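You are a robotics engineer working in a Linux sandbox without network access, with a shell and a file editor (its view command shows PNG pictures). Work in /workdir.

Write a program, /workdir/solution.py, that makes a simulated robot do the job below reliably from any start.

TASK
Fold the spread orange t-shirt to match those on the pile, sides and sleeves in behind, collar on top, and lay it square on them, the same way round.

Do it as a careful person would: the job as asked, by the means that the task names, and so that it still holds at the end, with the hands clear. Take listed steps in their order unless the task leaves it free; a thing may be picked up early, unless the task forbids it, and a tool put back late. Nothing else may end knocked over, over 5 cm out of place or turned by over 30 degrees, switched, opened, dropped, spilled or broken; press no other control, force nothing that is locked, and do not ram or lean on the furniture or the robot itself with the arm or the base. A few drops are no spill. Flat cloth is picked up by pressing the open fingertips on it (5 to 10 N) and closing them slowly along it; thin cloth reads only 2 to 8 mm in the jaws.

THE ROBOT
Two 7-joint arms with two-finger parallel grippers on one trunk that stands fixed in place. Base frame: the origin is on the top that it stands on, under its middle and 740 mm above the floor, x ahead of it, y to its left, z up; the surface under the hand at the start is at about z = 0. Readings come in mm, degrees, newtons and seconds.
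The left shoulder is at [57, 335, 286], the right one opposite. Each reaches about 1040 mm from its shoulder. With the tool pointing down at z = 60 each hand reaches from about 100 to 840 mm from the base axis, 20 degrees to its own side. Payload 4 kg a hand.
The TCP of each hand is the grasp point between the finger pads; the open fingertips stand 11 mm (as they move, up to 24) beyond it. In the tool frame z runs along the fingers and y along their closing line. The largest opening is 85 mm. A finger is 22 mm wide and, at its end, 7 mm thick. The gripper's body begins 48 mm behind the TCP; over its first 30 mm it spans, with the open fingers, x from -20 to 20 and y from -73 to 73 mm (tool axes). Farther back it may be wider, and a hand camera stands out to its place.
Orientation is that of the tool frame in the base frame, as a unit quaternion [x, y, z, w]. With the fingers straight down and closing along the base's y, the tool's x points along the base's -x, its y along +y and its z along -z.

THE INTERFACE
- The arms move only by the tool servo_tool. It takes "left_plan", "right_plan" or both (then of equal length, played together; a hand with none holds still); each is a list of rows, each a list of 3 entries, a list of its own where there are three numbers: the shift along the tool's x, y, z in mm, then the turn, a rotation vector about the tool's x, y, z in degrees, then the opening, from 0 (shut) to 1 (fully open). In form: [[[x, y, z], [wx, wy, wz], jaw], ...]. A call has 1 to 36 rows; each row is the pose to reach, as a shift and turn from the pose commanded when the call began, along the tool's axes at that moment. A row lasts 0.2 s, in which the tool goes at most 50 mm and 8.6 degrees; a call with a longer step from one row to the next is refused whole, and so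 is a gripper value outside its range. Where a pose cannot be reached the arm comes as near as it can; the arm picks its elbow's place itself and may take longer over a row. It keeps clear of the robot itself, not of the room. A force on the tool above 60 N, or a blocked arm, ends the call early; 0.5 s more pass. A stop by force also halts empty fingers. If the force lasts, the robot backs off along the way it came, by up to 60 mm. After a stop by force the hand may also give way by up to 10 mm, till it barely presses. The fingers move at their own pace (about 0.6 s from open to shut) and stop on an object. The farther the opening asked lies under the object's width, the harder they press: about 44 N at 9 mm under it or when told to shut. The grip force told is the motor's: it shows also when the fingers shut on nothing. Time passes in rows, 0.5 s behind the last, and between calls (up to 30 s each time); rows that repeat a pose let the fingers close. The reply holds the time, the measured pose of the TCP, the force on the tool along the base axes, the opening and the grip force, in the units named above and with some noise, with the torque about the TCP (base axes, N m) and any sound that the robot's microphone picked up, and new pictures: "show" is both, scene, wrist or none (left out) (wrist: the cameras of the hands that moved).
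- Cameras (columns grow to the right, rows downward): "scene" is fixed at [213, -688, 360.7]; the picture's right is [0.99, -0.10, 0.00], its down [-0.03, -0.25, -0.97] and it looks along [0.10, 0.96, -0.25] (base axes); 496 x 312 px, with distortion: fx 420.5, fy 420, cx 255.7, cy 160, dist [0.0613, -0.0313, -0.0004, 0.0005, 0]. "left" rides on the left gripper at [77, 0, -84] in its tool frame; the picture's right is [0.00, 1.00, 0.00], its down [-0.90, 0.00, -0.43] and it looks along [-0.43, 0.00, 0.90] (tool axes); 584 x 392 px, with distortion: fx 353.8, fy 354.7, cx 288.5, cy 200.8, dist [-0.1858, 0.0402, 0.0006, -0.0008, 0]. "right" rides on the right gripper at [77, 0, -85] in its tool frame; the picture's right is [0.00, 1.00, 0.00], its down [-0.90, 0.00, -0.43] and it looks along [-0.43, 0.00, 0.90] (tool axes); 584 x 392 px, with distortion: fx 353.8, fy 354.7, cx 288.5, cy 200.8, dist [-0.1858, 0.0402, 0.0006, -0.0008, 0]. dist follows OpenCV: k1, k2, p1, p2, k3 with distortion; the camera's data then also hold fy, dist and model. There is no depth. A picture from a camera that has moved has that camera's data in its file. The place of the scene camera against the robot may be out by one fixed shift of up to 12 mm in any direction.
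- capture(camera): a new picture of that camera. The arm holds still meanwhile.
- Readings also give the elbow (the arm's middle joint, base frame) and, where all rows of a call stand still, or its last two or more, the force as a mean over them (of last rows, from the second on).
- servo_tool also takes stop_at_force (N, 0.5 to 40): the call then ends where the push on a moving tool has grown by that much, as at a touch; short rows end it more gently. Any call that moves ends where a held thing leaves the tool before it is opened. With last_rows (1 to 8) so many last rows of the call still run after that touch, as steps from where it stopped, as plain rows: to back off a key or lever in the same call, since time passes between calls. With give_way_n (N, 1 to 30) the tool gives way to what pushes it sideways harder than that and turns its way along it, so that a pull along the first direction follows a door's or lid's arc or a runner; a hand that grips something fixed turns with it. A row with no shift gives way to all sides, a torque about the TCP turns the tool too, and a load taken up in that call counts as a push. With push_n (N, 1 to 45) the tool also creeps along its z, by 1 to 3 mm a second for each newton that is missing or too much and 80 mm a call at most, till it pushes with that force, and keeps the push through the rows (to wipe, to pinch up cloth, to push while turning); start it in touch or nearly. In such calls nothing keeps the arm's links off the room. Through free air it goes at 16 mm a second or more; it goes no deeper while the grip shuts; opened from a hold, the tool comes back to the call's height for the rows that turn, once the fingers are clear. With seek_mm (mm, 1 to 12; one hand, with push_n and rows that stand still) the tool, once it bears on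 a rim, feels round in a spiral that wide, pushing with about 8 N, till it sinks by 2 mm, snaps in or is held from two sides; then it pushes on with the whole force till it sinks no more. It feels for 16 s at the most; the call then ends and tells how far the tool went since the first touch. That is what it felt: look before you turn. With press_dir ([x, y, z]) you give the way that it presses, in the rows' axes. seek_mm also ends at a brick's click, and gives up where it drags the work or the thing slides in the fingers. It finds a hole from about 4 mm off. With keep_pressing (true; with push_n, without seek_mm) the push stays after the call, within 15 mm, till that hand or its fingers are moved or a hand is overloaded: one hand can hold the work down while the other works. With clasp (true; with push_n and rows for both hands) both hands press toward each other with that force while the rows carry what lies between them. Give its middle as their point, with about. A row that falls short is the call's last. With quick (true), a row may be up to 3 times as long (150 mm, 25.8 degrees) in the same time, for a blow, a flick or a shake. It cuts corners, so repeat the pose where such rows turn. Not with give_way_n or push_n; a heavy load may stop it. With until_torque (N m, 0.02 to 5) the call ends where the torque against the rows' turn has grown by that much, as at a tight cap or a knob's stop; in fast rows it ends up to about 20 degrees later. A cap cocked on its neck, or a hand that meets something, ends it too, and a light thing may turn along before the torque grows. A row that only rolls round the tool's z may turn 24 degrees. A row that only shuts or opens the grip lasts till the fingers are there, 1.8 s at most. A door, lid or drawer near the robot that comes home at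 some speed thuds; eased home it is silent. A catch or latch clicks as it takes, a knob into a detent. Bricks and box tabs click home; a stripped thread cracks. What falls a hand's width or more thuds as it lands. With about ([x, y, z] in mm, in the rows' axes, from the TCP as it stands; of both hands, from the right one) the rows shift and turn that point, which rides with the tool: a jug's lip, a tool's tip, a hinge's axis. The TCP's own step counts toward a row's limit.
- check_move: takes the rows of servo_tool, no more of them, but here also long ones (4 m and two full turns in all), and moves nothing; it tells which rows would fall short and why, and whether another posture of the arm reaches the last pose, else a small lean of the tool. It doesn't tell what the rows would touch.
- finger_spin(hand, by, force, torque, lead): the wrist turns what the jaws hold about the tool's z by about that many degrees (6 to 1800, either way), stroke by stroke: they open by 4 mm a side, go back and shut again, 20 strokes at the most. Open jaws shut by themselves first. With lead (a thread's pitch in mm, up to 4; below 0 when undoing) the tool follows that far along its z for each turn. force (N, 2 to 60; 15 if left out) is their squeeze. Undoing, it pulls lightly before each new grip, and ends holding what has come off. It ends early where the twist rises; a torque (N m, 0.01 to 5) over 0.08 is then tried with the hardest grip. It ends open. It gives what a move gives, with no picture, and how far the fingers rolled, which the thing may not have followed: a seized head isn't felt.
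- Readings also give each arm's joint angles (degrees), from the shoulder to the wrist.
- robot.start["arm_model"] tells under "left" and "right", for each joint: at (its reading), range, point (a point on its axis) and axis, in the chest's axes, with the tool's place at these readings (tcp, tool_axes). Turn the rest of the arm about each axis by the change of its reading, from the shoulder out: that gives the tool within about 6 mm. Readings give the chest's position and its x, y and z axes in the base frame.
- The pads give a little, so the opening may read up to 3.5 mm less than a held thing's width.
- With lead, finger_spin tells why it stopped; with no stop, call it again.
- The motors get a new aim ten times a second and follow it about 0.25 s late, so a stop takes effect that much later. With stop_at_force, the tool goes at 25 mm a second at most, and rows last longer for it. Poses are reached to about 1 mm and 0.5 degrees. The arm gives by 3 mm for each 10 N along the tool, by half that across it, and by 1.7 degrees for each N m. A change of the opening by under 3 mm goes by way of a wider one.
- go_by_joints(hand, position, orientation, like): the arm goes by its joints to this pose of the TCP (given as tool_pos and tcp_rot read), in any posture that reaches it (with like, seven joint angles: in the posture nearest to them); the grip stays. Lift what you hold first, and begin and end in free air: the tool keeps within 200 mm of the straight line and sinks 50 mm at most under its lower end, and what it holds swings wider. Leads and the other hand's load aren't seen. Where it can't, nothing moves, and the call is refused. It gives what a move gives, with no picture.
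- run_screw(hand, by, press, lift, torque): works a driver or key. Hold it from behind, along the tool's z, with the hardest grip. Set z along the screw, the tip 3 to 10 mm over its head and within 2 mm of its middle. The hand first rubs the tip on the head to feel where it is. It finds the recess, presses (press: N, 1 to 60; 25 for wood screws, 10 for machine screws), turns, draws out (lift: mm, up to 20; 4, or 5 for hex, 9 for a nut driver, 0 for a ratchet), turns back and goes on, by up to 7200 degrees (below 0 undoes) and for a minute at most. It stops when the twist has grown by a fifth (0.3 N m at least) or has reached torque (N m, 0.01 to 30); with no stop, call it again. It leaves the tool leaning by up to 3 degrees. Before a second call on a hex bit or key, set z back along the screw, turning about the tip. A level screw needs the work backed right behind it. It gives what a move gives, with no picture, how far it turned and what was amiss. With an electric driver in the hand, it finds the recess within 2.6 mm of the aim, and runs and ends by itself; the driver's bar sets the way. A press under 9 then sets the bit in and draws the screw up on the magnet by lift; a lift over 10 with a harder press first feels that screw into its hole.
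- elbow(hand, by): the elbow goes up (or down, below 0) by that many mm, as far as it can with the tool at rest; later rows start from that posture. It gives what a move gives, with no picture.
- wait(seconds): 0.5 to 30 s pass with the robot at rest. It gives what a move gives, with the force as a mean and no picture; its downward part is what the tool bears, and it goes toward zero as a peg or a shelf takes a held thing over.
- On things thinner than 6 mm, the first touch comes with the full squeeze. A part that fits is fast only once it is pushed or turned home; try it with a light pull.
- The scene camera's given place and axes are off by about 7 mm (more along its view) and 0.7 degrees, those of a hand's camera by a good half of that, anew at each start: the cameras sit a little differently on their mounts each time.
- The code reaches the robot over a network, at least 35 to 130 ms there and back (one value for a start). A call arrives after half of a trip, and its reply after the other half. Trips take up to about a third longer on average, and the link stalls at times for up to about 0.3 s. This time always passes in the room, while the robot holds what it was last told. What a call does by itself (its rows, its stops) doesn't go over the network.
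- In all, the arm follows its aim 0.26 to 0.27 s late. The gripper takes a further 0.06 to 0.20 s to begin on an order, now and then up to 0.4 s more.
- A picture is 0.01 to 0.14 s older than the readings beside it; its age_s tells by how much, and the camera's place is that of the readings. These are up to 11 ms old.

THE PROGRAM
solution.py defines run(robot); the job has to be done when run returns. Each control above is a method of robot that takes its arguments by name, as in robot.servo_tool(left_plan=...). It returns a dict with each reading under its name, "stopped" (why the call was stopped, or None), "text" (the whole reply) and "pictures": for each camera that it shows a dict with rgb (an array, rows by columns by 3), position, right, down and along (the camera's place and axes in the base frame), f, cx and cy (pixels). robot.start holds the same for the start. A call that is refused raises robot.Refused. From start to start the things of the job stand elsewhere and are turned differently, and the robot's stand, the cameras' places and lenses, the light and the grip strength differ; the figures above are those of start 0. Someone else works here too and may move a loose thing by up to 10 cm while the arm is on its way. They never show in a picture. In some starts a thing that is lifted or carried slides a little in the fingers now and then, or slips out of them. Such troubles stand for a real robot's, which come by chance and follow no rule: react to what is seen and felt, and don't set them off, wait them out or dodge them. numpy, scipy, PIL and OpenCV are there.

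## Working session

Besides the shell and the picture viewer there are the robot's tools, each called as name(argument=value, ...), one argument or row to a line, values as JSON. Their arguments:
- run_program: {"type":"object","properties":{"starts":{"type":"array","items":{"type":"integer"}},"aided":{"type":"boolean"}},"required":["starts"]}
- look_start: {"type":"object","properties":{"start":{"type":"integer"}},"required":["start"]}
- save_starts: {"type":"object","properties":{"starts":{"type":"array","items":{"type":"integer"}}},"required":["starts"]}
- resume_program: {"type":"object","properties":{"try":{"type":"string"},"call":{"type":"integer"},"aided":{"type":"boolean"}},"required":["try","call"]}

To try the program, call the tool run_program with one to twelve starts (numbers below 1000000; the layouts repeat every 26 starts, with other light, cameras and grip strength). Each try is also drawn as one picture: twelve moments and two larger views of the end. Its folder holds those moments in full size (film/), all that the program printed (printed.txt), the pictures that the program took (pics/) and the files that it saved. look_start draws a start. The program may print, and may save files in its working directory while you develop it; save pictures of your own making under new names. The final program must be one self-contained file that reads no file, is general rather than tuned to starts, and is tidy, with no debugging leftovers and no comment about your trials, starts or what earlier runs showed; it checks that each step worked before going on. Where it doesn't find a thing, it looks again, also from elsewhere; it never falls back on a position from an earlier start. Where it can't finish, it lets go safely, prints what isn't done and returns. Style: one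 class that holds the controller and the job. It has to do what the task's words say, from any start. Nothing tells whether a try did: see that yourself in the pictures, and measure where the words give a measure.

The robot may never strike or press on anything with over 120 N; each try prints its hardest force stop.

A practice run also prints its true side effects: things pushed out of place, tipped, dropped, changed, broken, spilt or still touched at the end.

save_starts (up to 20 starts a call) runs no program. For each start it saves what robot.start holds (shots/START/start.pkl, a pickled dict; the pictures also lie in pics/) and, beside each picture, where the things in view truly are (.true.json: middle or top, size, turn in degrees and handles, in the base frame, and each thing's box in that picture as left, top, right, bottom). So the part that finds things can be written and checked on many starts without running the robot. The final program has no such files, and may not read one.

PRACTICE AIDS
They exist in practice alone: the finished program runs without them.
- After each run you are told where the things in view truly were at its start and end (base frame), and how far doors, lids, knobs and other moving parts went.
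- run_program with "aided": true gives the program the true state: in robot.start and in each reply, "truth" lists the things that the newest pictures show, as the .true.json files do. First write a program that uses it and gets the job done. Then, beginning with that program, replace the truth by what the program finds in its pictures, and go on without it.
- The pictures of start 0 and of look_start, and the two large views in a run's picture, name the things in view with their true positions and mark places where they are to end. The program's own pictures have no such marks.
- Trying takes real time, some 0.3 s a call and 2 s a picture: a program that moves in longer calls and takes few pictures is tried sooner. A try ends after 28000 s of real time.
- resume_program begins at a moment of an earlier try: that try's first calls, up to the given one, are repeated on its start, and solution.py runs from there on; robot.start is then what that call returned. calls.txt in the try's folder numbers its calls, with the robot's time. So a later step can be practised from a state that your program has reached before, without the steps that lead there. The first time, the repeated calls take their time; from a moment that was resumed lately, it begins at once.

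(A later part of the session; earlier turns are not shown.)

View /workdir/tmp/a.png

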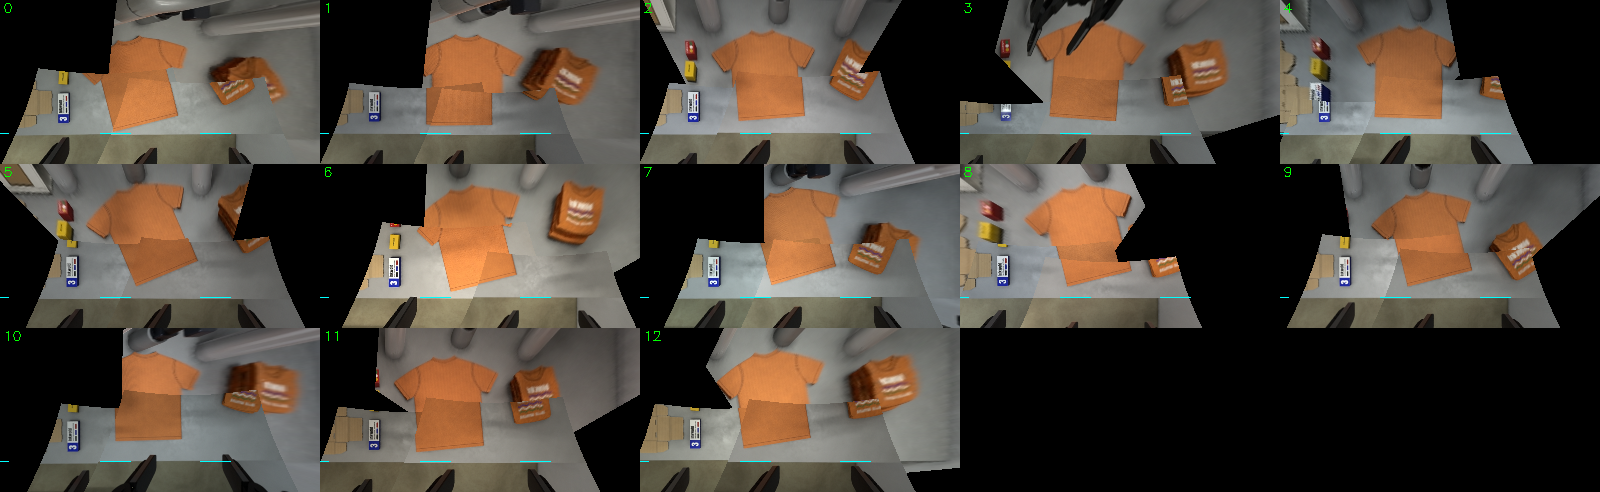

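```bash
cd /workdir; ls; ls dev tmp runs; wc -l dev/*.py; cat dev/base.py
```

```text
dev
pics
runs
shots
solution.py
start0
tmp
dev:
base.py
e1.py
e2.py
e3.py
e4.py
e5.py
e6.py
e7.py
exp.py
fake.py
fk.py
lib6.py
lib7.py
vis.py

runs:
002_start1
003_start0
004_start0
005_start0
006_start0
006_start3
006_start5
007_start0
007_start1
007_start10
007_start11
007_start2
007_start3
007_start4
007_start5
007_start6
007_start7
007_start8
007_start9
009_start1
009_start105
009_start131
009_start157
009_start183
009_start209
009_start235
009_start261
009_start27
009_start287
009_start53
009_start79
010_start1
010_start105
010_start131
010_start157
010_start183
010_start209
010_start235
010_start261
010_start27
010_start287
010_start53
010_start79
011_start235

tmp:
a.png
b.png
c.png
col.py
fr.py
g.png
grid.py
m1.png
m2.png
m3.png
mont.py
orth.py
tab.py
  112 dev/base.py
   15 dev/e1.py
   22 dev/e2.py
    8 dev/e3.py
   13 dev/e4.py
  124 dev/e5.py
  184 dev/e6.py
   16 dev/e7.py
  206 dev/exp.py
   33 dev/fake.py
    9 dev/fk.py
  103 dev/lib6.py
   64 dev/lib7.py
   28 dev/vis.py
  937 total
import time, pickle
import numpy as np
import cv2
from scipy.spatial.transform import Rotation as Rot

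HANDS = ("left", "right")
_LOG = open("log.txt", "a")
def print(*a):
    _LOG.write(" ".join(str(x) for x in a) + "\n"); _LOG.flush()
DOWN = np.array([[-1., 0, 0], [0, 1, 0], [0, 0, -1]])


def heading(a):
    return np.array([np.cos(np.radians(a)), np.sin(np.radians(a))])


def pose(p, yaw, lean=(0, 0), jaw=1.):
    """lean: horizontal vector toward which the fingers point, its length the angle from the vertical"""
    return np.r_[p, yaw, lean, jaw].astype(float)


def axes(q):
    return (Rot.from_rotvec([q[5], -q[4], 0], degrees=True) * Rot.from_euler("z", q[3], degrees=True)).as_matrix() @ DOWN


class Base:
    def __init__(self, robot):
        self.robot = robot
        self.r = robot.start
        self.q = {"left": pose([0, 0, 0], 130), "right": pose([0, 0, 0], -130)}
        for h in HANDS:
            self.q[h][6] = np.clip(self.r[h + "_gripper_width"] / 85., 0, 1)
        self.t0 = time.time()
        self.sync()

    def sync(self):
        for h in HANDS:
            R = Rot.from_quat(self.r[h + "_tcp_rot"]).as_matrix()
            z = R[:, 2]
            s = np.hypot(z[0], z[1])
            lean = z[:2] / max(s, 1e-9) * np.degrees(np.arctan2(s, -z[2]))
            T = Rot.from_rotvec([lean[1], -lean[0], 0], degrees=True).as_matrix().T @ R @ DOWN
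            yaw = np.degrees(np.arctan2(T[1, 0], T[0, 0]))
            yaw = self.q[h][3] + (yaw - self.q[h][3] + 180) % 360 - 180
            self.q[h] = pose(self.r[h + "_tool_pos"], yaw, lean, self.q[h][6])

    def log(self, tag="", hands=HANDS):
        r = self.r
        print(f"[{tag}] t={r['t']} real={time.time()-self.t0:.0f} stop={r['stopped']}")
        for h in hands:
            print("   ", h[0], np.round(self.q[h][:6], 1).tolist(), "F", r[h + "_ft_force"], "w", r[h + "_gripper_width"], "gf", r[h + "_finger_force"], np.round(r[h + "_joint angles"]).astype(int).tolist())

    def keep(self, tag):
        for c, p in self.r["pictures"].items():
            pickle.dump(p, open(f"p_{tag}_{c}.pkl", "wb"))

    def snap(self, cam, tag):
        r = self.robot.capture(camera=cam)
        p = r["pictures"][cam]
        pickle.dump(p, open(f"p_{tag}_{cam}.pkl", "wb"))
        return p

    def at(self, h, **kw):
        q = self.q[h].copy()
        for k, v in kw.items():
            if k == "jaw": q[6] = v
            if k == "dz": q[2] += v
            if k == "z": q[2] = v
            if k == "d": q[:3] += v
        return q

    def move(self, paths, step=40., turn=8., grip=1., show=None, **kw):
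        cur = {h: self.q[h].copy() for h in paths}
        base = dict(cur)
        rows = {h: [] for h in paths}
        for i in range(len(next(iter(paths.values())))):
            n = 1
            for h in paths:
                d = paths[h][i] - cur[h]
                n = max(n, np.linalg.norm(d[:3]) / step, np.hypot(d[3], np.linalg.norm(d[4:6])) / turn, abs(d[6]) / grip)
            n = int(np.ceil(n - 1e-6))
            while True:
                seg = {h: np.linspace(cur[h], paths[h][i], n + 1) for h in paths}
                if all(Rot.from_matrix(axes(a).T @ axes(b)).magnitude() < np.radians(8.4) for s in seg.values() for a, b in zip(s, s[1:])):
                    break
                n += 1
            for h in paths:
                rows[h] += list(seg[h][1:])
                cur[h] = paths[h][i]
        total = len(next(iter(rows.values())))
        i = 0
        while i < total:
            n = min(36, total - i)
            for h in paths:
                for k in range(n):
                    if np.degrees(Rot.from_matrix(axes(base[h]).T @ axes(rows[h][i + k])).magnitude()) > 165:
                        n = k
                        break
            args = {}
            for h in paths:
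                p0, R0 = base[h][:3], axes(base[h])
                args[h + "_plan"] = [[(R0.T @ (q[:3] - p0)).tolist(), Rot.from_matrix(R0.T @ axes(q)).as_rotvec(degrees=True).tolist(), float(np.clip(q[6], 0, 1))] for q in rows[h][i:i + n]]
                base[h] = rows[h][i + n - 1]
                self.q[h] = base[h].copy()
            i += n
            if show and i >= total:
                args["show"] = show
            self.r = self.robot.servo_tool(**args, **kw)
            self.sync()
            if self.r["stopped"]:
                break
        return self.r
```

```bash
cd /workdir; cat dev/exp.py
```

```text
CAM = np.array([77., 0, -84.5])

def view_pose(target, yaw, elev, dist, jaw=1.):
    q = pose([0, 0, 0], yaw, heading(yaw) * (64.5 - elev), jaw)
    R = axes(q)
    q[:3] = np.asarray(target, float) - dist * (R @ np.array([-0.431, 0, 0.902])) - R @ CAM
    return q

def up(q, dz):
    q = q.copy(); q[2] += dz
    return q

H0, U0, V0 = np.array([553, 29.5]), np.array([0.972, 0.2347]), np.array([-0.2347, 0.972])
YAW0 = 13.57
def S(u, v, z):
    return np.r_[H0 + u * U0 + v * V0, z]

SHOULDER = {"left": np.array([60., 330, 286]), "right": np.array([60., -330, 286])}
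OTHER = {"left": "right", "right": "left"}

def true_frame(robot):
    global H0, U0, V0, YAW0
    t = [t for t in robot.start["truth"] if t["name"] == "orange t-shirt"][0]
    c = np.array(t["corners"])[:, :2]
    hem = c[np.argsort(c[:, 0])[2:]]
    hem = hem[np.argsort(hem[:, 1])]
    V0 = (hem[1] - hem[0]) / np.linalg.norm(hem[1] - hem[0])
    U0 = np.array([V0[1], -V0[0]])
    H0 = hem.mean(0)
    YAW0 = np.degrees(np.arctan2(U0[1], U0[0]))

def tip_pose(tip, yaw, lean=(0, 0), jaw=0.):
    """pose whose lowest fingertip edge is at tip's height, over tip"""
    q = pose(tip, yaw, lean, jaw)
    R = axes(q)
    q[:3] -= 23.5 * R[:, 2]
    q[2] += 11 * abs(R[2, 0])
    return q

def easy_lean(h, tip, along=None, want=(0, 0)):
    g = np.arange(-50, 51, 2.)
    L = np.stack(np.meshgrid(g, g), -1).reshape(-1, 2) if along is None else g[:, None] * np.asarray(along)
    a = np.radians(np.linalg.norm(L, axis=1)) + 1e-9
    d = np.c_[np.radians(L) * (np.sin(a) / a)[:, None], -np.cos(a)]
    w = np.asarray(tip) - 333 * d
    own = np.linalg.norm(w - SHOULDER[h], axis=1)
    other = np.linalg.norm((w - SHOULDER[OTHER[h]])[:, :2], axis=1)
    cost = np.linalg.norm(L - want, axis=1) + np.maximum(0, 290 - own) + np.maximum(0, own - 700) + np.maximum(0, 210 - other)
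    return L[np.argmin(cost)]


CENTRES = [(328,-25),(328,-4),(304,-64),(297,-73),(296,-57),(269,43),(307,58),(278,56),(286,-64),(284,35),(269,36),(307,-64),(285,-53)]
def layout(robot):
    t = [t for t in robot.start["truth"] if t["name"] == "orange t-shirt"][0]
    return int(np.argmin(np.linalg.norm(np.array(CENTRES) - t["centre"][:2], axis=1)))

def home(b):
    for h, s in (("left", 1), ("right", -1)):
        if b.r[h + "_joint angles"][6] < 0:
            q = pose([450, s * 300, 300], s * 30)
            b.r = b.robot.go_by_joints(hand=h, position=q[:3].tolist(), orientation=Rot.from_matrix(axes(q)).as_quat().tolist(), like=[-20, 22, -40, 88, 15, 78, 125])
            b.sync()
            b.log("home", [h])


def check(b, want, tag):
    bad = False
    for h, q in want.items():
        e = np.linalg.norm(b.q[h][:3] - q[:3]); a = np.linalg.norm(b.q[h][3:6] - q[3:6])
        if e > 8 or a > 4:
            print("OFF", tag, h, round(e), round(a), np.round(q).tolist(), b.r[h + "_joint angles"], b.r["stopped"])
            bad = True
    if bad:
        print([l for l in b.r["text"].split("\n") if not l.startswith(("left_", "right_", "chest"))])
    return bad

def go(b, paths, tag="", **kw):
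    b.move(paths, **kw)
    for _ in range(2):
        if not check(b, {h: p[-1] for h, p in paths.items()}, tag):
            break
        b.move({h: p[-1:] for h, p in paths.items()}, **kw)

def pinch(b, grips, force=7, tag="p", grip=0.06, clear=8):
    """grips: hand -> (open pose at touch, shut pose)"""
    go(b, {h: [up(g[0], clear)] for h, g in grips.items()}, tag + " near")
    b.move({h: [b.q[h].copy()] * (3 + clear // 3) for h, g in grips.items()}, push_n=force)
    b.log(tag + " press", grips)
    paths = {}
    for h, g in grips.items():
        q = b.q[h].copy(); q[:3] += g[1][:3] - g[0][:3]; q[3:6] = g[1][3:6]; q[6] = 0.13
        paths[h] = [q]
    b.move(paths, grip=grip, push_n=force)
    b.log(tag + " closing", grips)
    b.move({h: [b.at(h, jaw=0)] for h in grips})
    b.log(tag + " shut", grips)

def overview(b, tag):
    b.move({h: [b.at(h, z=max(150, b.q[h][2]))] for h in HANDS})
    go(b, {"left": [pose([480, 170, 360], 180)], "right": [pose([480, -170, 360], -180)]}, tag, show="both", step=48)
    b.keep(tag)

def let_go(b, hands=HANDS, jaw=0.25):
    after = {}
    for h in hands:
        e = b.at(h, jaw=jaw)
        e2 = e.copy(); e2[:3] -= 30 * axes(e)[:, 2]
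        after[h] = [e, e2, up(e2, 60)]
    b.move(after, step=25, grip=0.12)

def side_fold(b, s, vf=94., tag="L", jaw=0.42, cuff_at=40., z_end=16., pn=1.4):
    hem_h, slv_h = ("left", "right") if s > 0 else ("right", "left")
    w = 85 * jaw
    n = np.array([0.484, 0.875])
    cuff = np.array([-345., 254.]) + cuff_at * np.array([0.875, -0.484])
    paths, grips = {}, {}
    for h, edge, nrm, end_lean, give in ((hem_h, np.array([-16., 166]), np.array([0, 1.]), 28, -2), (slv_h, cuff, n, 15, 10)):
        a = np.degrees(np.arctan2(nrm[0], nrm[1]))
        base_yaw = YAW0 + (180 if h == "left" else -180)
        mid = edge - nrm * (w / 2 - 4)
        held = edge - nrm * (w - 4 - 1.5)
        yaw0, yaw1 = base_yaw - s * a, base_yaw + s * a
        lean = easy_lean(h, S(mid[0], s * mid[1], 2), heading(yaw0))
        grips[h] = (tip_pose(S(mid[0], s * mid[1], 1), yaw0, lean, jaw), tip_pose(S(*((held + 4 * nrm) * [1, s]), 1), yaw0, lean, 0))
        r = held[1] - vf
        vt = vf - r + give
        back = -nrm[0] * U0 + s * nrm[1] * V0
        path = []
        for t in np.linspace(0, 1, 13)[1:]:
            c = np.cos(np.pi * t)
            v = held[1] + (vt - held[1]) * (1 - c) / 2
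            z = max(2 + (z_end - 2) * t, 0.97 * r * (1 - abs(c) ** pn) ** (1 / pn))
            tip = S(held[0], s * v, z)
            path.append(tip_pose(tip, yaw0 + (yaw1 - yaw0) * t, easy_lean(h, tip, want=lean * (1 - t) + end_lean * t * back), 0))
        paths[h] = path
    go(b, {h: [up(g[0], 120), up(g[0], 40)] for h, g in grips.items()}, tag + " above")
    pinch(b, grips, tag=tag)
    go(b, paths, tag + " end", step=30)
    b.log(tag + " end")
    let_go(b, jaw=0.2)

def ang(d):
    return np.degrees(np.arctan2(d[1], d[0]))

def grip_at(h, edge, normal, yaw, jaw=0.6, outside=4., tilt=0., pitch=(0, 0), z=1.):
    """edge: point on the cloth's edge; normal: outward unit vector"""
    w = 85 * jaw
    lean = -tilt * normal + np.asarray(pitch)
    mid = edge - normal * (w / 2 - outside)
    held = edge - normal * (w - outside - 5.5)
    return (tip_pose(np.r_[mid, z], yaw, lean, jaw), tip_pose(np.r_[held, z], yaw, lean, 0)), held

def lift_path(h, held, d, L, yaw, yaw1, lean=(0, 0), extra=25., n=7, z0=0.):
    path = []
    for t in np.linspace(0, 1, n + 1)[1:]:
        c = 1 - t
        tip = np.r_[held + d * L * t, z0 + 4 + (L + extra * t) * (1 - c ** 1.3) ** (1 / 1.3)]
        path.append(tip_pose(tip, yaw + (yaw1 - yaw) * t, easy_lean(h, tip, want=np.asarray(lean) * (1 - t)), 0))
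    return path

def lay_path(h, end, e, L, yaw, yaw1, z_end=20., z0=0., end_lean=25., n=8, drag=20., lean=(0, 0)):
    path = []
    for t in np.linspace(0, 1, n + 1):
        tip = np.r_[end - e * (L + drag) * (1 - t), z0 + z_end + (L + 5 - z_end) * (1 - t ** 1.3) ** (1 / 1.3)]
        path.append(tip_pose(tip, yaw + (yaw1 - yaw) * t, easy_lean(h, tip, want=np.asarray(lean) - e * end_lean * t), 0))
    return path

def S2(u, v):
    return S(u, v, 0)[:2]

SIDE = {"left": 1, "right": -1}

def hem_fold(b, diag, drag=110.):
    global H0
    grips, helds, yaws, leans = {}, {}, {}, {}
    for h, s in SIDE.items():
        if diag:
            nrm = (U0 + s * V0) / np.sqrt(2)
            yaws[h] = (YAW0 + s * 135, YAW0 + s * 225)
            leans[h] = heading(yaws[h][0]) * -14
            grips[h], helds[h] = grip_at(h, S2(-2, s * 92), nrm, yaws[h][0], 0.55, 0, pitch=leans[h])
        else:
            yaws[h] = (YAW0 + s * 90, YAW0 + s * 90)
            leans[h] = -s * V0 * 22
            grips[h], helds[h] = grip_at(h, S2(0, s * 70), U0, yaws[h][0], 0.45, 4, pitch=leans[h])
    go(b, {h: [up(g[0], 120), up(g[0], 40)] for h, g in grips.items()}, "H above")
    pinch(b, grips, tag="H")
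    paths = {}
    for h, s in SIDE.items():
        uh, vh = (helds[h] - H0) @ U0, (helds[h] - H0) @ V0
        r = uh + 222
        path = [tip_pose(S(uh + drag * t, vh, 4 + 20 * t), yaws[h][0], leans[h], 0) for t in (0.33, 0.66, 1)]
        for t in np.linspace(0, 1, 15)[1:]:
            c = np.cos(np.pi * t)
            z = max(24, 0.9 * r * (1 - abs(c) ** 1.4) ** (1 / 1.4))
            tip = S(drag + uh - (2 * r - 12) * (1 - c) / 2, vh, z)
            want = leans[h] * (1 - t) + t * (U0 * 20 if diag else leans[h])
            path.append(tip_pose(tip, yaws[h][0] + (yaws[h][1] - yaws[h][0]) * t, easy_lean(h, tip, want=want), 0))
        paths[h] = path
    go(b, {h: p[:10] for h, p in paths.items()}, "H mid", step=40, show="scene")
    b.keep("Hmid")
    go(b, {h: p[10:] for h, p in paths.items()}, "H end", step=40)
    b.log("H end")
    let_go(b)
    H0 = H0 + drag * U0
```

```bash
cd /workdir; cat dev/lib6.py; echo ------------; cat dev/lib7.py; echo ------------; cat dev/e7.py
```

```text
from scipy import ndimage as ndi
KEYS = [-739.6, -135.4, 142.5, -266.1, 73.8, -132.2, 24.1, 124.0, -286.6, 212.8, 615.7, -151.7]

def project(pic, P):
    d = np.asarray(P, float) - pic["position"]
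    z = d @ pic["along"]
    zz = np.maximum(z, 1e-3)
    x, y = d @ pic["right"] / zz, d @ pic["down"] / zz
    k1, k2, p1, p2, k3 = pic.get("dist", np.zeros(5))
    r2 = x * x + y * y
    g = 1 + r2 * (k1 + r2 * (k2 + r2 * k3))
    u = pic["f"] * (x * g + 2 * p1 * x * y + p2 * (r2 + 2 * x * x)) + pic["cx"]
    v = pic.get("fy", pic["f"]) * (y * g + p1 * (r2 + 2 * y * y) + 2 * p2 * x * y) + pic["cy"]
    h, w = pic["rgb"].shape[:2]
    ok = (z > 20) & (r2 < 1.8) & (u >= 0) & (u <= w - 1) & (v >= 0) & (v <= h - 1)
    return u, v, ok

def orange(rgb):
    L = np.log(cv2.GaussianBlur(rgb, (0, 0), 0.8).astype(np.float32) + 2)
    a, c = L[..., 0] - L[..., 1], L[..., 1] - L[..., 2]
    grey = (np.abs(a) < 0.2) & (np.abs(c) < 0.25) & (L[..., 1] > 3.9)
    a -= np.median(a[grey]); c -= np.median(c[grey])
    return (a > 0.29) & (c > 0.5 * a) & (c < 2.2 * a)

def box_in(pic, centre, axis, z):
    g = np.arange(-320, 321, 1.)
    X, Y = np.meshgrid(g + centre[0], g + centre[1], indexing="ij")
    u, v, ok = project(pic, np.dstack([X, Y, np.full_like(X, z)]))
    m = (cv2.remap(orange(pic["rgb"]).astype(np.float32), u.astype(np.float32), v.astype(np.float32), cv2.INTER_LINEAR) > 0.5) & ok
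    m = ndi.binary_opening(ndi.binary_fill_holes(ndi.binary_closing(m, iterations=2)), iterations=3)
    lab, n = ndi.label(m)
    i = np.argmax(np.bincount(lab[260:380, 260:380].ravel(), minlength=n + 1)[1:]) + 1
    P = np.c_[X[lab == i], Y[lab == i]]
    a = cv2.minAreaRect(P.astype(np.float32))[2]
    a = axis + (a - axis + 45) % 90 - 45
    for _ in range(2):
        Q = P @ np.array([heading(a), heading(a + 90)]).T
        ext, slopes = [], []
        for k in (0, 1):
            lo, hi = np.percentile(Q[:, 1 - k], [12, 88])
            ts = np.arange(lo, hi, 6.)
            prof = np.array([[Q[np.abs(Q[:, 1 - k] - t) < 2, k].min(), Q[np.abs(Q[:, 1 - k] - t) < 2, k].max()] for t in ts])
            ext.append(np.median(prof, 0))
            slopes.append([np.polyfit(ts, prof[:, j], 1)[0] for j in (0, 1)])
        c = np.mean(ext[0]) * heading(a) + np.mean(ext[1]) * heading(a + 90)
        a += np.degrees(np.mean(slopes[1]))
    return c, a, np.ptp(ext[0]), np.ptp(ext[1])

def look(b, h, centre, axis, z, tag, dist=450):
    s = SIDE[h]
    yaw = s * 180 + (axis + 45) % 90 - 45
    b.move({h: [b.at(h, z=max(170, b.q[h][2]))]})
    go(b, {h: [view_pose(np.r_[centre, z], yaw, 82, dist)]}, tag, step=48)
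    b.move({h: [b.at(h)]}, show="both"); b.keep(tag)
    r = box_in(b.r["pictures"][h], centre, axis, z)
    print("BOX", tag, np.round(r[0]), np.round(r[1:], 1), [(t["centre"], t["corners"], t["top_z"]) for t in b.r.get("truth", []) if t["name"] == "orange t-shirt"][:1])
    return r

def shove(b, h, at, yaw, z, centre, to, by, force, jaw=1.):
    """press at `at`, carry the frame about centre to `to`, turned by `by`"""
    tip = np.r_[at, z]
    q = pose(tip + [0, 0, 11 if jaw > 0.9 else 20], yaw, (0, 0), jaw)
    go(b, {h: [up(q, 120), up(q, 14)]}, "shove above")
    for _ in range(4):
        b.move({h: [b.q[h].copy()] * 5}, push_n=force)
        if b.r[h + "_ft_force"][2] > 0.6 * force:
            break
    b.log("shove press", [h])
    q0 = b.q[h].copy()
    path = []
    n = int(max(abs(by) / 7.5, np.linalg.norm(to - centre) / 20, 3)) + 1
    for t in np.linspace(0, 1, n + 1)[1:]:
        M = np.array([heading(by * t), heading(by * t + 90)]).T
        q = q0.copy(); q[:2] = centre + t * (to - centre) + M @ (q0[:2] - centre); q[3] += by * t
        q[4:6] = easy_lean(h, q[:3] - [0, 0, 23], heading(q[3]))
        path.append(q)
    b.move({h: path + path[-1:]}, push_n=force)
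    b.log("shove end", [h])
    b.move({h: [b.at(h, dz=30), b.at(h, dz=130)]})

def end_fold(b, edge, U, jaw, half, travel, z_end, end_lean, drag=90.):
    """edge: middle of the far edge to pinch; U outward"""
    V = np.array([-U[1], U[0]]); a = ang(U)
    grips, helds = {}, {}
    for h, s in SIDE.items():
        grips[h], helds[h] = grip_at(h, edge + s * half * V, U, a + s * 90, jaw, 4, pitch=-s * V * 22)
    go(b, {h: [up(g[0], 160), up(g[0], 40)] for h, g in grips.items()}, "H above")
    pinch(b, grips, tag="H")
    paths = {}
    for h, s in SIDE.items():
        path = [tip_pose(np.r_[helds[h] + drag * t * U, 4 + 20 * t], a + s * 90, -s * V * 22, 0) for t in (0.33, 0.66, 1)]
        for t in np.linspace(0, 1, 15)[1:]:
            c = np.cos(np.pi * t)
            z = max(24 + (z_end - 24) * t, 0.93 * travel / 2 * (1 - abs(c) ** 1.4) ** (1 / 1.4))
            tip = np.r_[helds[h] + (drag - travel * (1 - c) / 2) * U, z]
            path.append(tip_pose(tip, a + s * 90, easy_lean(h, tip, want=-s * V * (22 - 4 * t) + t * end_lean * U), 0))
        paths[h] = path
    go(b, paths, "H end", step=40, show="both"); b.keep("Hend")
    b.log("H end")
    let_go(b)
    return edge + (drag - travel / 2 - 25) * U - 110 * U

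------------

def held_pose(h, tip, axis, pitch, roll, jaw=0., cam_out=False):
    """closing line along axis; pitch: fingers point toward the cloth's middle; roll: fingers point along +axis"""
    s = SIDE[h]
    yaw = axis + s * (270 if cam_out else 90)
    U, V = np.r_[heading(axis), 0], np.r_[heading(axis + 90), 0]
    R = (Rot.from_rotvec(-roll * V, degrees=True) * Rot.from_rotvec(-s * pitch * U, degrees=True) * Rot.from_euler("z", yaw, degrees=True)).as_matrix() @ DOWN
    z = R[:, 2]
    n = np.hypot(z[0], z[1])
    lean = z[:2] / max(n, 1e-9) * np.degrees(np.arctan2(n, -z[2]))
    T = Rot.from_rotvec([lean[1], -lean[0], 0], degrees=True).as_matrix().T @ R @ DOWN
    yaw += (np.degrees(np.arctan2(T[1, 0], T[0, 0])) - yaw + 180) % 360 - 180
    return tip_pose(tip, yaw, lean, jaw)

def pinch1(b, h, g, force=8, tag="p", clear=20):
    go(b, {h: [up(g[0], clear)]}, tag + " near")
    d = (axes(b.q[h]).T @ [0, 0, -1.]).tolist()
    for _ in range(4):
        b.move({h: [b.q[h].copy()] * 6}, push_n=force, press_dir=d)
        if b.r[h + "_ft_force"][2] > 0.7 * force:
            break
    b.log(tag + " press", [h])
    q = b.q[h].copy(); q[:2] += g[1][:2] - g[0][:2]; q[6] = 0.13
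    b.move({h: [q]}, grip=0.06, push_n=force, press_dir=d)
    b.log(tag + " closing", [h])
    b.move({h: [b.at(h, jaw=0)]})
    b.log(tag + " shut", [h])

def fold_end_grips(b, c, a, l, half, jaw, pitch, tilt=7., outside=4.):
    U, V = heading(a), heading(a + 90)
    w = 85 * jaw
    grips, helds = {}, {}
    for h, s in SIDE.items():
        edge = c - l / 2 * U + s * half * V
        helds[h] = edge + (w - outside - 5.5) * U
        grips[h] = (held_pose(h, np.r_[edge + (w / 2 - outside) * U, 1], a, pitch[h], tilt, jaw, h == "left"), held_pose(h, np.r_[helds[h], 1], a, pitch[h], tilt, 0, h == "left"))
    go(b, {h: [up(g[0], 150), up(g[0], 50)] for h, g in grips.items()}, "F above")
    for h in ("left", "right"):
        pinch1(b, h, grips[h], tag="F")
    return helds

def pair(mid, z, a, half, pitch, roll):
    return {h: held_pose(h, np.r_[mid + s * half * heading(a + 90), z], a, pitch[h], roll[h], 0, h == "left") for h, s in SIDE.items()}

def go_pairs(b, ps, tag, **kw):
    go(b, {h: [p[h] for p in ps] for h in HANDS}, tag, **kw)
    b.keep(tag); b.log(tag)

def carry2(b, mid, a, half, pitch, L, pc, pa, end_u, roll0, roll1, z_end=14., lead=20., pn=1.3, jaw=0.35):
    U, PU = heading(a), heading(pa)
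    r0 = {"left": 0, "right": 0}
    ps = [pair(mid + U * L * 0.85 * t, 6 + (L + 20) * (1 - (1 - t) ** 1.4) ** (1 / 1.4), a, half, pitch, r0) for t in np.linspace(0, 1, 8)[1:]]
    go_pairs(b, ps, "hang", step=30, show="both")
    start = pc + (end_u - L - lead) * PU
    top = 42 + L + 25
    m0 = mid + U * L * 0.85
    ps = [pair(m0, top, a, half, pitch, r0), pair(pc, top, pa, half, pitch, {h: roll0[h] / 2 for h in HANDS}), pair(start, top, pa, half, pitch, roll0)]
    go_pairs(b, ps, "over", step=25, show="both")
    ps = [pair(start + (L + lead) * t * PU, 42 + z_end + (L - z_end) * (1 - t ** pn) ** (1 / pn), pa, half, pitch, {h: roll0[h] + t * (roll1[h] - roll0[h]) for h in HANDS}) for t in np.linspace(0, 1, 11)]
    go_pairs(b, ps[:6], "half", step=25, show="both")
    go_pairs(b, ps[6:], "laid", step=25, show="both")
    let_go(b, HANDS, jaw)
    b.move({"left": [b.at("left", d=[0, 40, 60])], "right": [b.at("right", d=[0, -200, 80])]})
    b.move({"right": [pose([420, -150, 250], -120)]})
------------

def run(robot):
    b = Base(robot)
    pc, pa = np.array([301., 366]), -31.
    c, a = np.array([336., 10]), 4.3
    to = np.array([430., 30])
    shove(b, "left", c, a + 45, 18, c, to, 185 - a, 5)
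    c, a, l, w = look(b, "left", to, 0, 12, "turned")
    pitch = {"left": 0, "right": 40}
    go(b, {"left": [pose([400, 170, 250], 270)], "right": [pose([400, -150, 250], -90)]})
    helds = fold_end_grips(b, c, a, l, 74, 0.5, pitch)
    b.move({h: [b.at(h)] for h in HANDS}, show="both"); b.keep("grip")
    mid = (helds["left"] + helds["right"]) / 2
    carry2(b, mid, a, 74, pitch, 205, pc, pa, 95, {"left": -10, "right": -25}, {"left": -25, "right": -25})
    look(b, "left", pc, pa, 50, "placed", 400)
    print("real", time.time() - b.t0)
```

```bash
cd /workdir; cat dev/fake.py dev/fk.py dev/vis.py tmp/grid.py tmp/orth.py tmp/fr.py; ls runs/011_start235 runs/011_start235/* | head -80; cat runs/011_start235/log.txt; nproc; free -g
```

```text
"""kinematics-free stand-in, only to catch programming errors"""
import sys, pickle, numpy as np, json, os, copy
from scipy.spatial.transform import Rotation as Rot
class Fake:
    class Refused(Exception): pass
    def __init__(s, n):
        s.start = pickle.load(open(f'/workdir/shots/{n}/start.pkl', 'rb'))
        s.start['truth'] = [t for c in ('scene','left','right') for t in json.load(open(f'/workdir/shots/{n}/pics/000_{c}.true.json'))['things']]
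        s.r = dict(s.start); s.rows = 0
    def servo_tool(s, show=None, **kw):
        s.r = dict(s.r); s.r['pictures'] = {}
        ls = {len(kw[k]) for k in kw if k.endswith('_plan')}; assert len(ls) == 1 and 1 <= max(ls) <= 36, ls
        s.r['t'] = round(s.r['t'] + 0.2 * max(ls) + 0.6, 1)
        for h in ('left', 'right'):
            if h + '_plan' in kw:
                p0 = np.zeros(3); r0 = Rot.identity()
                for p, w, j in kw[h + '_plan']:
                    r = Rot.from_rotvec(w, degrees=True)
                    assert np.linalg.norm(p - p0) <= 50 and np.degrees((r0.inv() * r).magnitude()) <= 8.6 and 0 <= j <= 1
                    p0, r0 = np.array(p), r
                R = Rot.from_quat(s.r[h + '_tcp_rot'])
                s.r[h + '_tool_pos'] = (s.r[h + '_tool_pos'] + R.apply(p0)).tolist(); s.r[h + '_tcp_rot'] = (R * r0).as_quat().tolist()
                s.r[h + '_gripper_width'] = max(3., 85 * j)
        return s.r
    def capture(s, camera): return s.start
    def go_by_joints(s, hand, position, orientation, like=None):
        s.r = dict(s.r); s.r[hand + '_tool_pos'] = position; s.r[hand + '_tcp_rot'] = orientation
        return s.r
if __name__ == '__main__':
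    os.makedirs('/tmp/fake', exist_ok=True); os.chdir('/tmp/fake')
    for n in sys.argv[1:]:
        g = {}; exec(compile(open('/workdir/solution.py').read(), 'solution.py', 'exec'), g)
        f = Fake(int(n)); g['run'](f); print(n, f.r['t'], end='; ')
import os,sys,numpy as np
sys.path.insert(0,'/workdir/dev'); import fake
os.makedirs('/tmp/fake',exist_ok=True); src=open('/workdir/solution.py').read(); os.chdir('/tmp/fake')
for n in sys.argv[1:]:
    g={}; exec(src,g); g['box_in']=lambda p,c,a,z:(np.array(c,float),a,440 if z==5 else 225,190)
    F=fake.Fake(int(n)); st=F.servo_tool
    def sv(show=None,**kw):
        r=st(**kw); r['pictures']={'left':0,'right':0}; r['left_ft_force']=r['right_ft_force']=[0,0,20]; return r
    F.servo_tool=sv; g['run'](F); print(n,F.r['t'],end='; ')
import numpy as np, cv2, pickle
def project(pic, P):
    d = np.asarray(P, float) - pic["position"]
    z = d @ pic["along"]
    zz = np.maximum(z, 1e-3)
    x, y = d @ pic["right"] / zz, d @ pic["down"] / zz
    k1, k2, p1, p2, k3 = pic.get("dist", np.zeros(5))
    r2 = x * x + y * y
    g = 1 + r2 * (k1 + r2 * (k2 + r2 * k3))
    u = pic["f"] * (x * g + 2 * p1 * x * y + p2 * (r2 + 2 * x * x)) + pic["cx"]
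    v = pic.get("fy", pic["f"]) * (y * g + p1 * (r2 + 2 * y * y) + 2 * p2 * x * y) + pic["cy"]
    h, w = pic["rgb"].shape[:2]
    ok = (z > 20) & (r2 < 1.8) & (u >= 0) & (u <= w - 1) & (v >= 0) & (v <= h - 1)
    return u, v, ok
def ortho(pic, z=3, x0=0, x1=660, y0=-420, y1=700, res=1., grid=True):
    xs = np.arange(x0, x1, res); ys = np.arange(y0, y1, res)
    X, Y = np.meshgrid(xs, ys, indexing="ij")
    u, v, ok = project(pic, np.dstack([X, Y, np.full_like(X, z)]))
    im = cv2.remap(pic["rgb"], u.astype(np.float32), v.astype(np.float32), cv2.INTER_LINEAR)
    im[~ok] = 0
    if grid:
        for x in range(int(np.ceil(x0/50))*50, int(x1), 50):
            for y in range(int(np.ceil(y0/50))*50, int(y1), 50):
                cv2.circle(im, (int((y-y0)/res), int((x-x0)/res)), 1, (0,255,255), -1)
                if x%100==0 and y%100==0: cv2.putText(im, f"{x},{y}", (int((y-y0)/res)+2, int((x-x0)/res)-2), 0, 0.3, (0,255,255))
    return im
def load(f): return pickle.load(open(f, "rb"))
def save(f, im): cv2.imwrite(f, im[..., ::-1])
import sys, pickle, numpy as np
from PIL import Image, ImageDraw
# usage: grid.py out cols scale files...
out=sys.argv[1]; cols=int(sys.argv[2]); sc=float(sys.argv[3]); fs=sys.argv[4:]
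ims=[]
for f in fs:
    im=Image.fromarray(pickle.load(open(f,'rb'))['rgb']) if f.endswith('pkl') else Image.open(f).convert('RGB')
    im=im.resize((int(im.width*sc),int(im.height*sc)),Image.LANCZOS)
    ImageDraw.Draw(im).text((3,3),f.split('/')[-1],fill=(0,255,0)); ims.append(im)
w=max(i.width for i in ims); h=max(i.height for i in ims)
G=Image.new('RGB',(w*cols,h*((len(ims)+cols-1)//cols)))
for k,i in enumerate(ims): G.paste(i,(w*(k%cols),h*(k//cols)))
G.save(out)
import sys; sys.path.insert(0,'dev')
from vis import *
import os
# usage: orth.py out cols z x0 x1 y0 y1 res files
out=sys.argv[1]; cols=int(sys.argv[2]); z,x0,x1,y0,y1,res=map(float,sys.argv[3:9]); ims=[]
for f in sys.argv[9:]:
    if not os.path.exists(f): continue
    im=ortho(load(f),z,x0,x1,y0,y1,res,grid=False)
    for x in range(int(np.ceil(x0/100))*100,int(x1),100):
        for y in range(int(np.ceil(y0/100))*100,int(y1),100): cv2.circle(im,(int((y-y0)/res),int((x-x0)/res)),1,(0,255,255),-1)
    cv2.putText(im,f.replace('runs/','').replace('.pkl',''),(3,12),0,0.42,(0,255,0)); ims.append(im)
while len(ims)%cols: ims.append(np.zeros_like(ims[0]))
save(out,np.vstack([np.hstack(ims[i:i+cols]) for i in range(0,len(ims),cols)]))
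import sys; sys.path.insert(0,'dev')
from vis import *
def frame(f,c,a,z,half=(150,130),res=0.6):
    pic=load(f) if isinstance(f,str) else f
    U=np.array([np.cos(np.radians(a)),np.sin(np.radians(a))]);V=np.array([-U[1],U[0]])
    u,v=np.meshgrid(np.arange(-half[0],half[0],res),np.arange(-half[1],half[1],res),indexing='ij')
    P=np.array(c)+u[...,None]*U+v[...,None]*V
    x,y,ok=project(pic,np.dstack([P,np.full_like(u,z)]))
    im=cv2.remap(pic['rgb'],x.astype(np.float32),y.astype(np.float32),cv2.INTER_CUBIC); im[~ok]=0
    p=lambda a,b:(int((b+half[1])/res),int((a+half[0])/res))
    cv2.rectangle(im,p(-114.5,-94.5),p(114.5,94.5),(0,255,255),1); cv2.circle(im,p(0,0),2,(0,255,255),-1)
    return im
if __name__=='__main__':
    save('tmp/a.png',np.hstack([frame('runs/010_start287/p_fix2_left.pkl',(290,364),-35,40),frame('runs/011_start235/p_placed_left.pkl',(301,366),-31,58),frame('runs/010_start235/p_bundle_left.pkl',(336,10),4.3,14),frame('runs/011_start235/p_turned_left.pkl',(437,36),176.7,14)]))
runs/011_start235/calls.txt
runs/011_start235/film.png
runs/011_start235/log.txt
runs/011_start235/p_grip_left.pkl
runs/011_start235/p_grip_right.pkl
runs/011_start235/p_grip_scene.pkl
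runs/011_start235/p_half_left.pkl
runs/011_start235/p_half_right.pkl
runs/011_start235/p_half_scene.pkl
runs/011_start235/p_hang_left.pkl
runs/011_start235/p_hang_right.pkl
runs/011_start235/p_hang_scene.pkl
runs/011_start235/p_laid_left.pkl
runs/011_start235/p_laid_right.pkl
runs/011_start235/p_laid_scene.pkl
runs/011_start235/p_over_left.pkl
runs/011_start235/p_over_right.pkl
runs/011_start235/p_over_scene.pkl
runs/011_start235/p_placed_left.pkl
runs/011_start235/p_placed_scene.pkl
runs/011_start235/p_turned_left.pkl
runs/011_start235/p_turned_scene.pkl
runs/011_start235/printed.txt
runs/011_start235/solution.py

runs/011_start235:
calls.txt
film
film.png
log.txt
p_grip_left.pkl
p_grip_right.pkl
p_grip_scene.pkl
p_half_left.pkl
p_half_right.pkl
p_half_scene.pkl
p_hang_left.pkl
p_hang_right.pkl
p_hang_scene.pkl
p_laid_left.pkl
p_laid_right.pkl
p_laid_scene.pkl
p_over_left.pkl
p_over_right.pkl
p_over_scene.pkl
p_placed_left.pkl
p_placed_scene.pkl
p_turned_left.pkl
p_turned_scene.pkl
pics
printed.txt
solution.py

runs/011_start235/film:
00_0s.png
01_19s.png
02_33s.png
03_54s.png
04_76s.png
05_87s.png
06_110s.png
07_117s.png
08_135s.png
09_145s.png
10_150s.png
11_164s.png

runs/011_start235/pics:
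064_left.json
064_left.png
064_scene.json
064_scene.png
080_left.json
080_left.png
080_right.json
080_right.png
080_scene.json
080_scene.png
081_left.json
081_left.png
[shove press] t=99.5 real=91 stop=None
    l [337.7, 11.4, 19.7, 49.3, -0.1, -0.3] F [0.9, -0.5, 4.1] w 85.1 gf 0.7 [12, 59, -60, 110, 66, 55, 25]
[shove end] t=105.9 real=211 stop=None
    l [428.4, 27.9, 18.7, 229.7, -0.0, 0.1] F [0.1, 0.1, 3.3] w 85.8 gf 0.0 [28, 46, -17, 100, 20, 37, -106]
BOX turned [437.  36.] [ -3.3 229.  192.6] [([425.0, 33.0, 11.0], [[322.0, -57.0, 7.0], [531.0, -62.0, 10.0], [545.0, 116.0, 3.0], [332.0, 130.0, 24.0]], 38.0)]
[F press] t=121.4 real=292 stop=None
    l [342.5, 116.0, 25.8, 266.6, 7.4, -0.3] F [1.0, 0.4, 7.0] w 44.1 gf 1.3 [40, 34, -2, 130, 29, 12, -156]
[F closing] t=123.4 real=323 stop=None
    l [357.5, 114.5, 30.1, 266.4, 7.3, -0.6] F [-1.9, 1.0, 10.4] w 11.9 gf 4.3 [36, 34, -4, 128, 28, 14, -153]
[F shut] t=125.0 real=352 stop=None
    l [357.8, 114.0, 30.1, 266.6, 7.5, -0.4] F [-1.0, -0.5, 10.1] w 8.1 gf 20.8 [37, 34, -4, 127, 28, 14, -153]
[F press] t=130.2 real=450 stop=None
    r [334.7, -47.4, 27.5, -90.4, 8.6, 40.0] F [-0.7, -0.7, 6.8] w 42.7 gf 0.7 [6, 50, -19, 144, 36, -38, 41]
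[F closing] t=132.8 real=508 stop=None
    r [351.0, -47.9, 30.4, -90.2, 8.3, 40.0] F [-0.3, 0.6, 7.9] w 9.0 gf 3.7 [2, 49, -21, 140, 39, -34, 38]
[F shut] t=134.3 real=541 stop=None
    r [351.5, -48.1, 30.6, -90.3, 8.2, 40.0] F [-1.1, -0.9, 7.9] w 6.2 gf 13.6 [2, 49, -21, 140, 39, -33, 38]
[hang] t=138.7 real=620 stop=None
    l [535.3, 105.8, 249.2, 266.8, -0.5, 0.2] F [-0.5, 0.1, -1.1] w 7.4 gf 19.2 [12, 34, -24, 72, 13, 76, -122]
    r [525.6, -57.1, 250.7, -93.4, 2.0, 39.6] F [0.2, 0.1, -0.3] w 6.0 gf 12.4 [-32, 60, -88, 93, 39, 52, 34]
[over] t=144.5 real=697 stop=None
    l [230.2, 493.5, 293.9, 239.5, -8.5, 5.2] F [0.4, 0.1, 0.2] w 7.4 gf 18.4 [-40, -6, -7, 115, 9, 75, -29]
    r [150.6, 352.2, 296.4, -130.3, 3.7, 45.8] F [-0.5, -0.2, 1.1] w 5.2 gf 21.5 [59, 31, -33, 91, 44, 20, -68]
OFF half left 138 8 [330.0, 435.0, 206.0, 239.0, -15.0, 9.0, 0.0] [-39.7, -4.7, -6.6, 116.8, 8.9, 72.4, -28.7] None
OFF half right 140 0 [247.0, 295.0, 207.0, -130.0, 3.0, 46.0, 0.0] [59.6, 31.1, -32.7, 91.3, 43.8, 19.3, -68.2] None
['t: 145.3', 'right hand out of reach, approached as far as the arm can: row 1 (row 1: the arm would meet the other arm; short by 10.0 mm and 0.0 degrees)', "left joints allow a turn about the tool's z of: [200.0, 0.0]", "right joints allow a turn about the tool's z of: [70.0, 0.0]"]
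[half] t=147.2 real=735 stop=None
    l [328.8, 436.4, 205.9, 239.0, -14.9, 8.8] F [-0.6, -0.2, -0.1] w 6.5 gf 18.8 [-26, 16, -20, 113, 17, 67, -61]
    r [244.8, 294.7, 206.7, -130.4, 3.6, 45.9] F [0.5, 0.6, -0.9] w 5.2 gf 20.8 [49, 34, -27, 104, 48, 1, -64]
[laid] t=149.8 real=778 stop=None
    l [429.6, 373.0, 77.1, 238.7, -21.5, 13.0] F [-0.2, -0.5, 1.2] w 6.5 gf 18.4 [-8, 44, -17, 98, 24, 66, -80]
    r [343.2, 237.8, 79.0, -130.1, 3.4, 46.1] F [0.4, 0.2, 1.1] w 5.2 gf 20.7 [43, 47, -14, 108, 50, -21, -53]
BOX placed [314. 366.] [-33.1 245.4 204.7] [([317.0, 356.0, 54.0], [[160.0, 336.0, 48.0], [343.0, 229.0, 65.0], [440.0, 374.0, 73.0], [270.0, 504.0, 39.0]], 84.0)]
real 826.5874598026276
2
               total        used        free      shared  buff/cache   available
Mem:               3           0           3           0           0           3
Swap:              0           0           0
```

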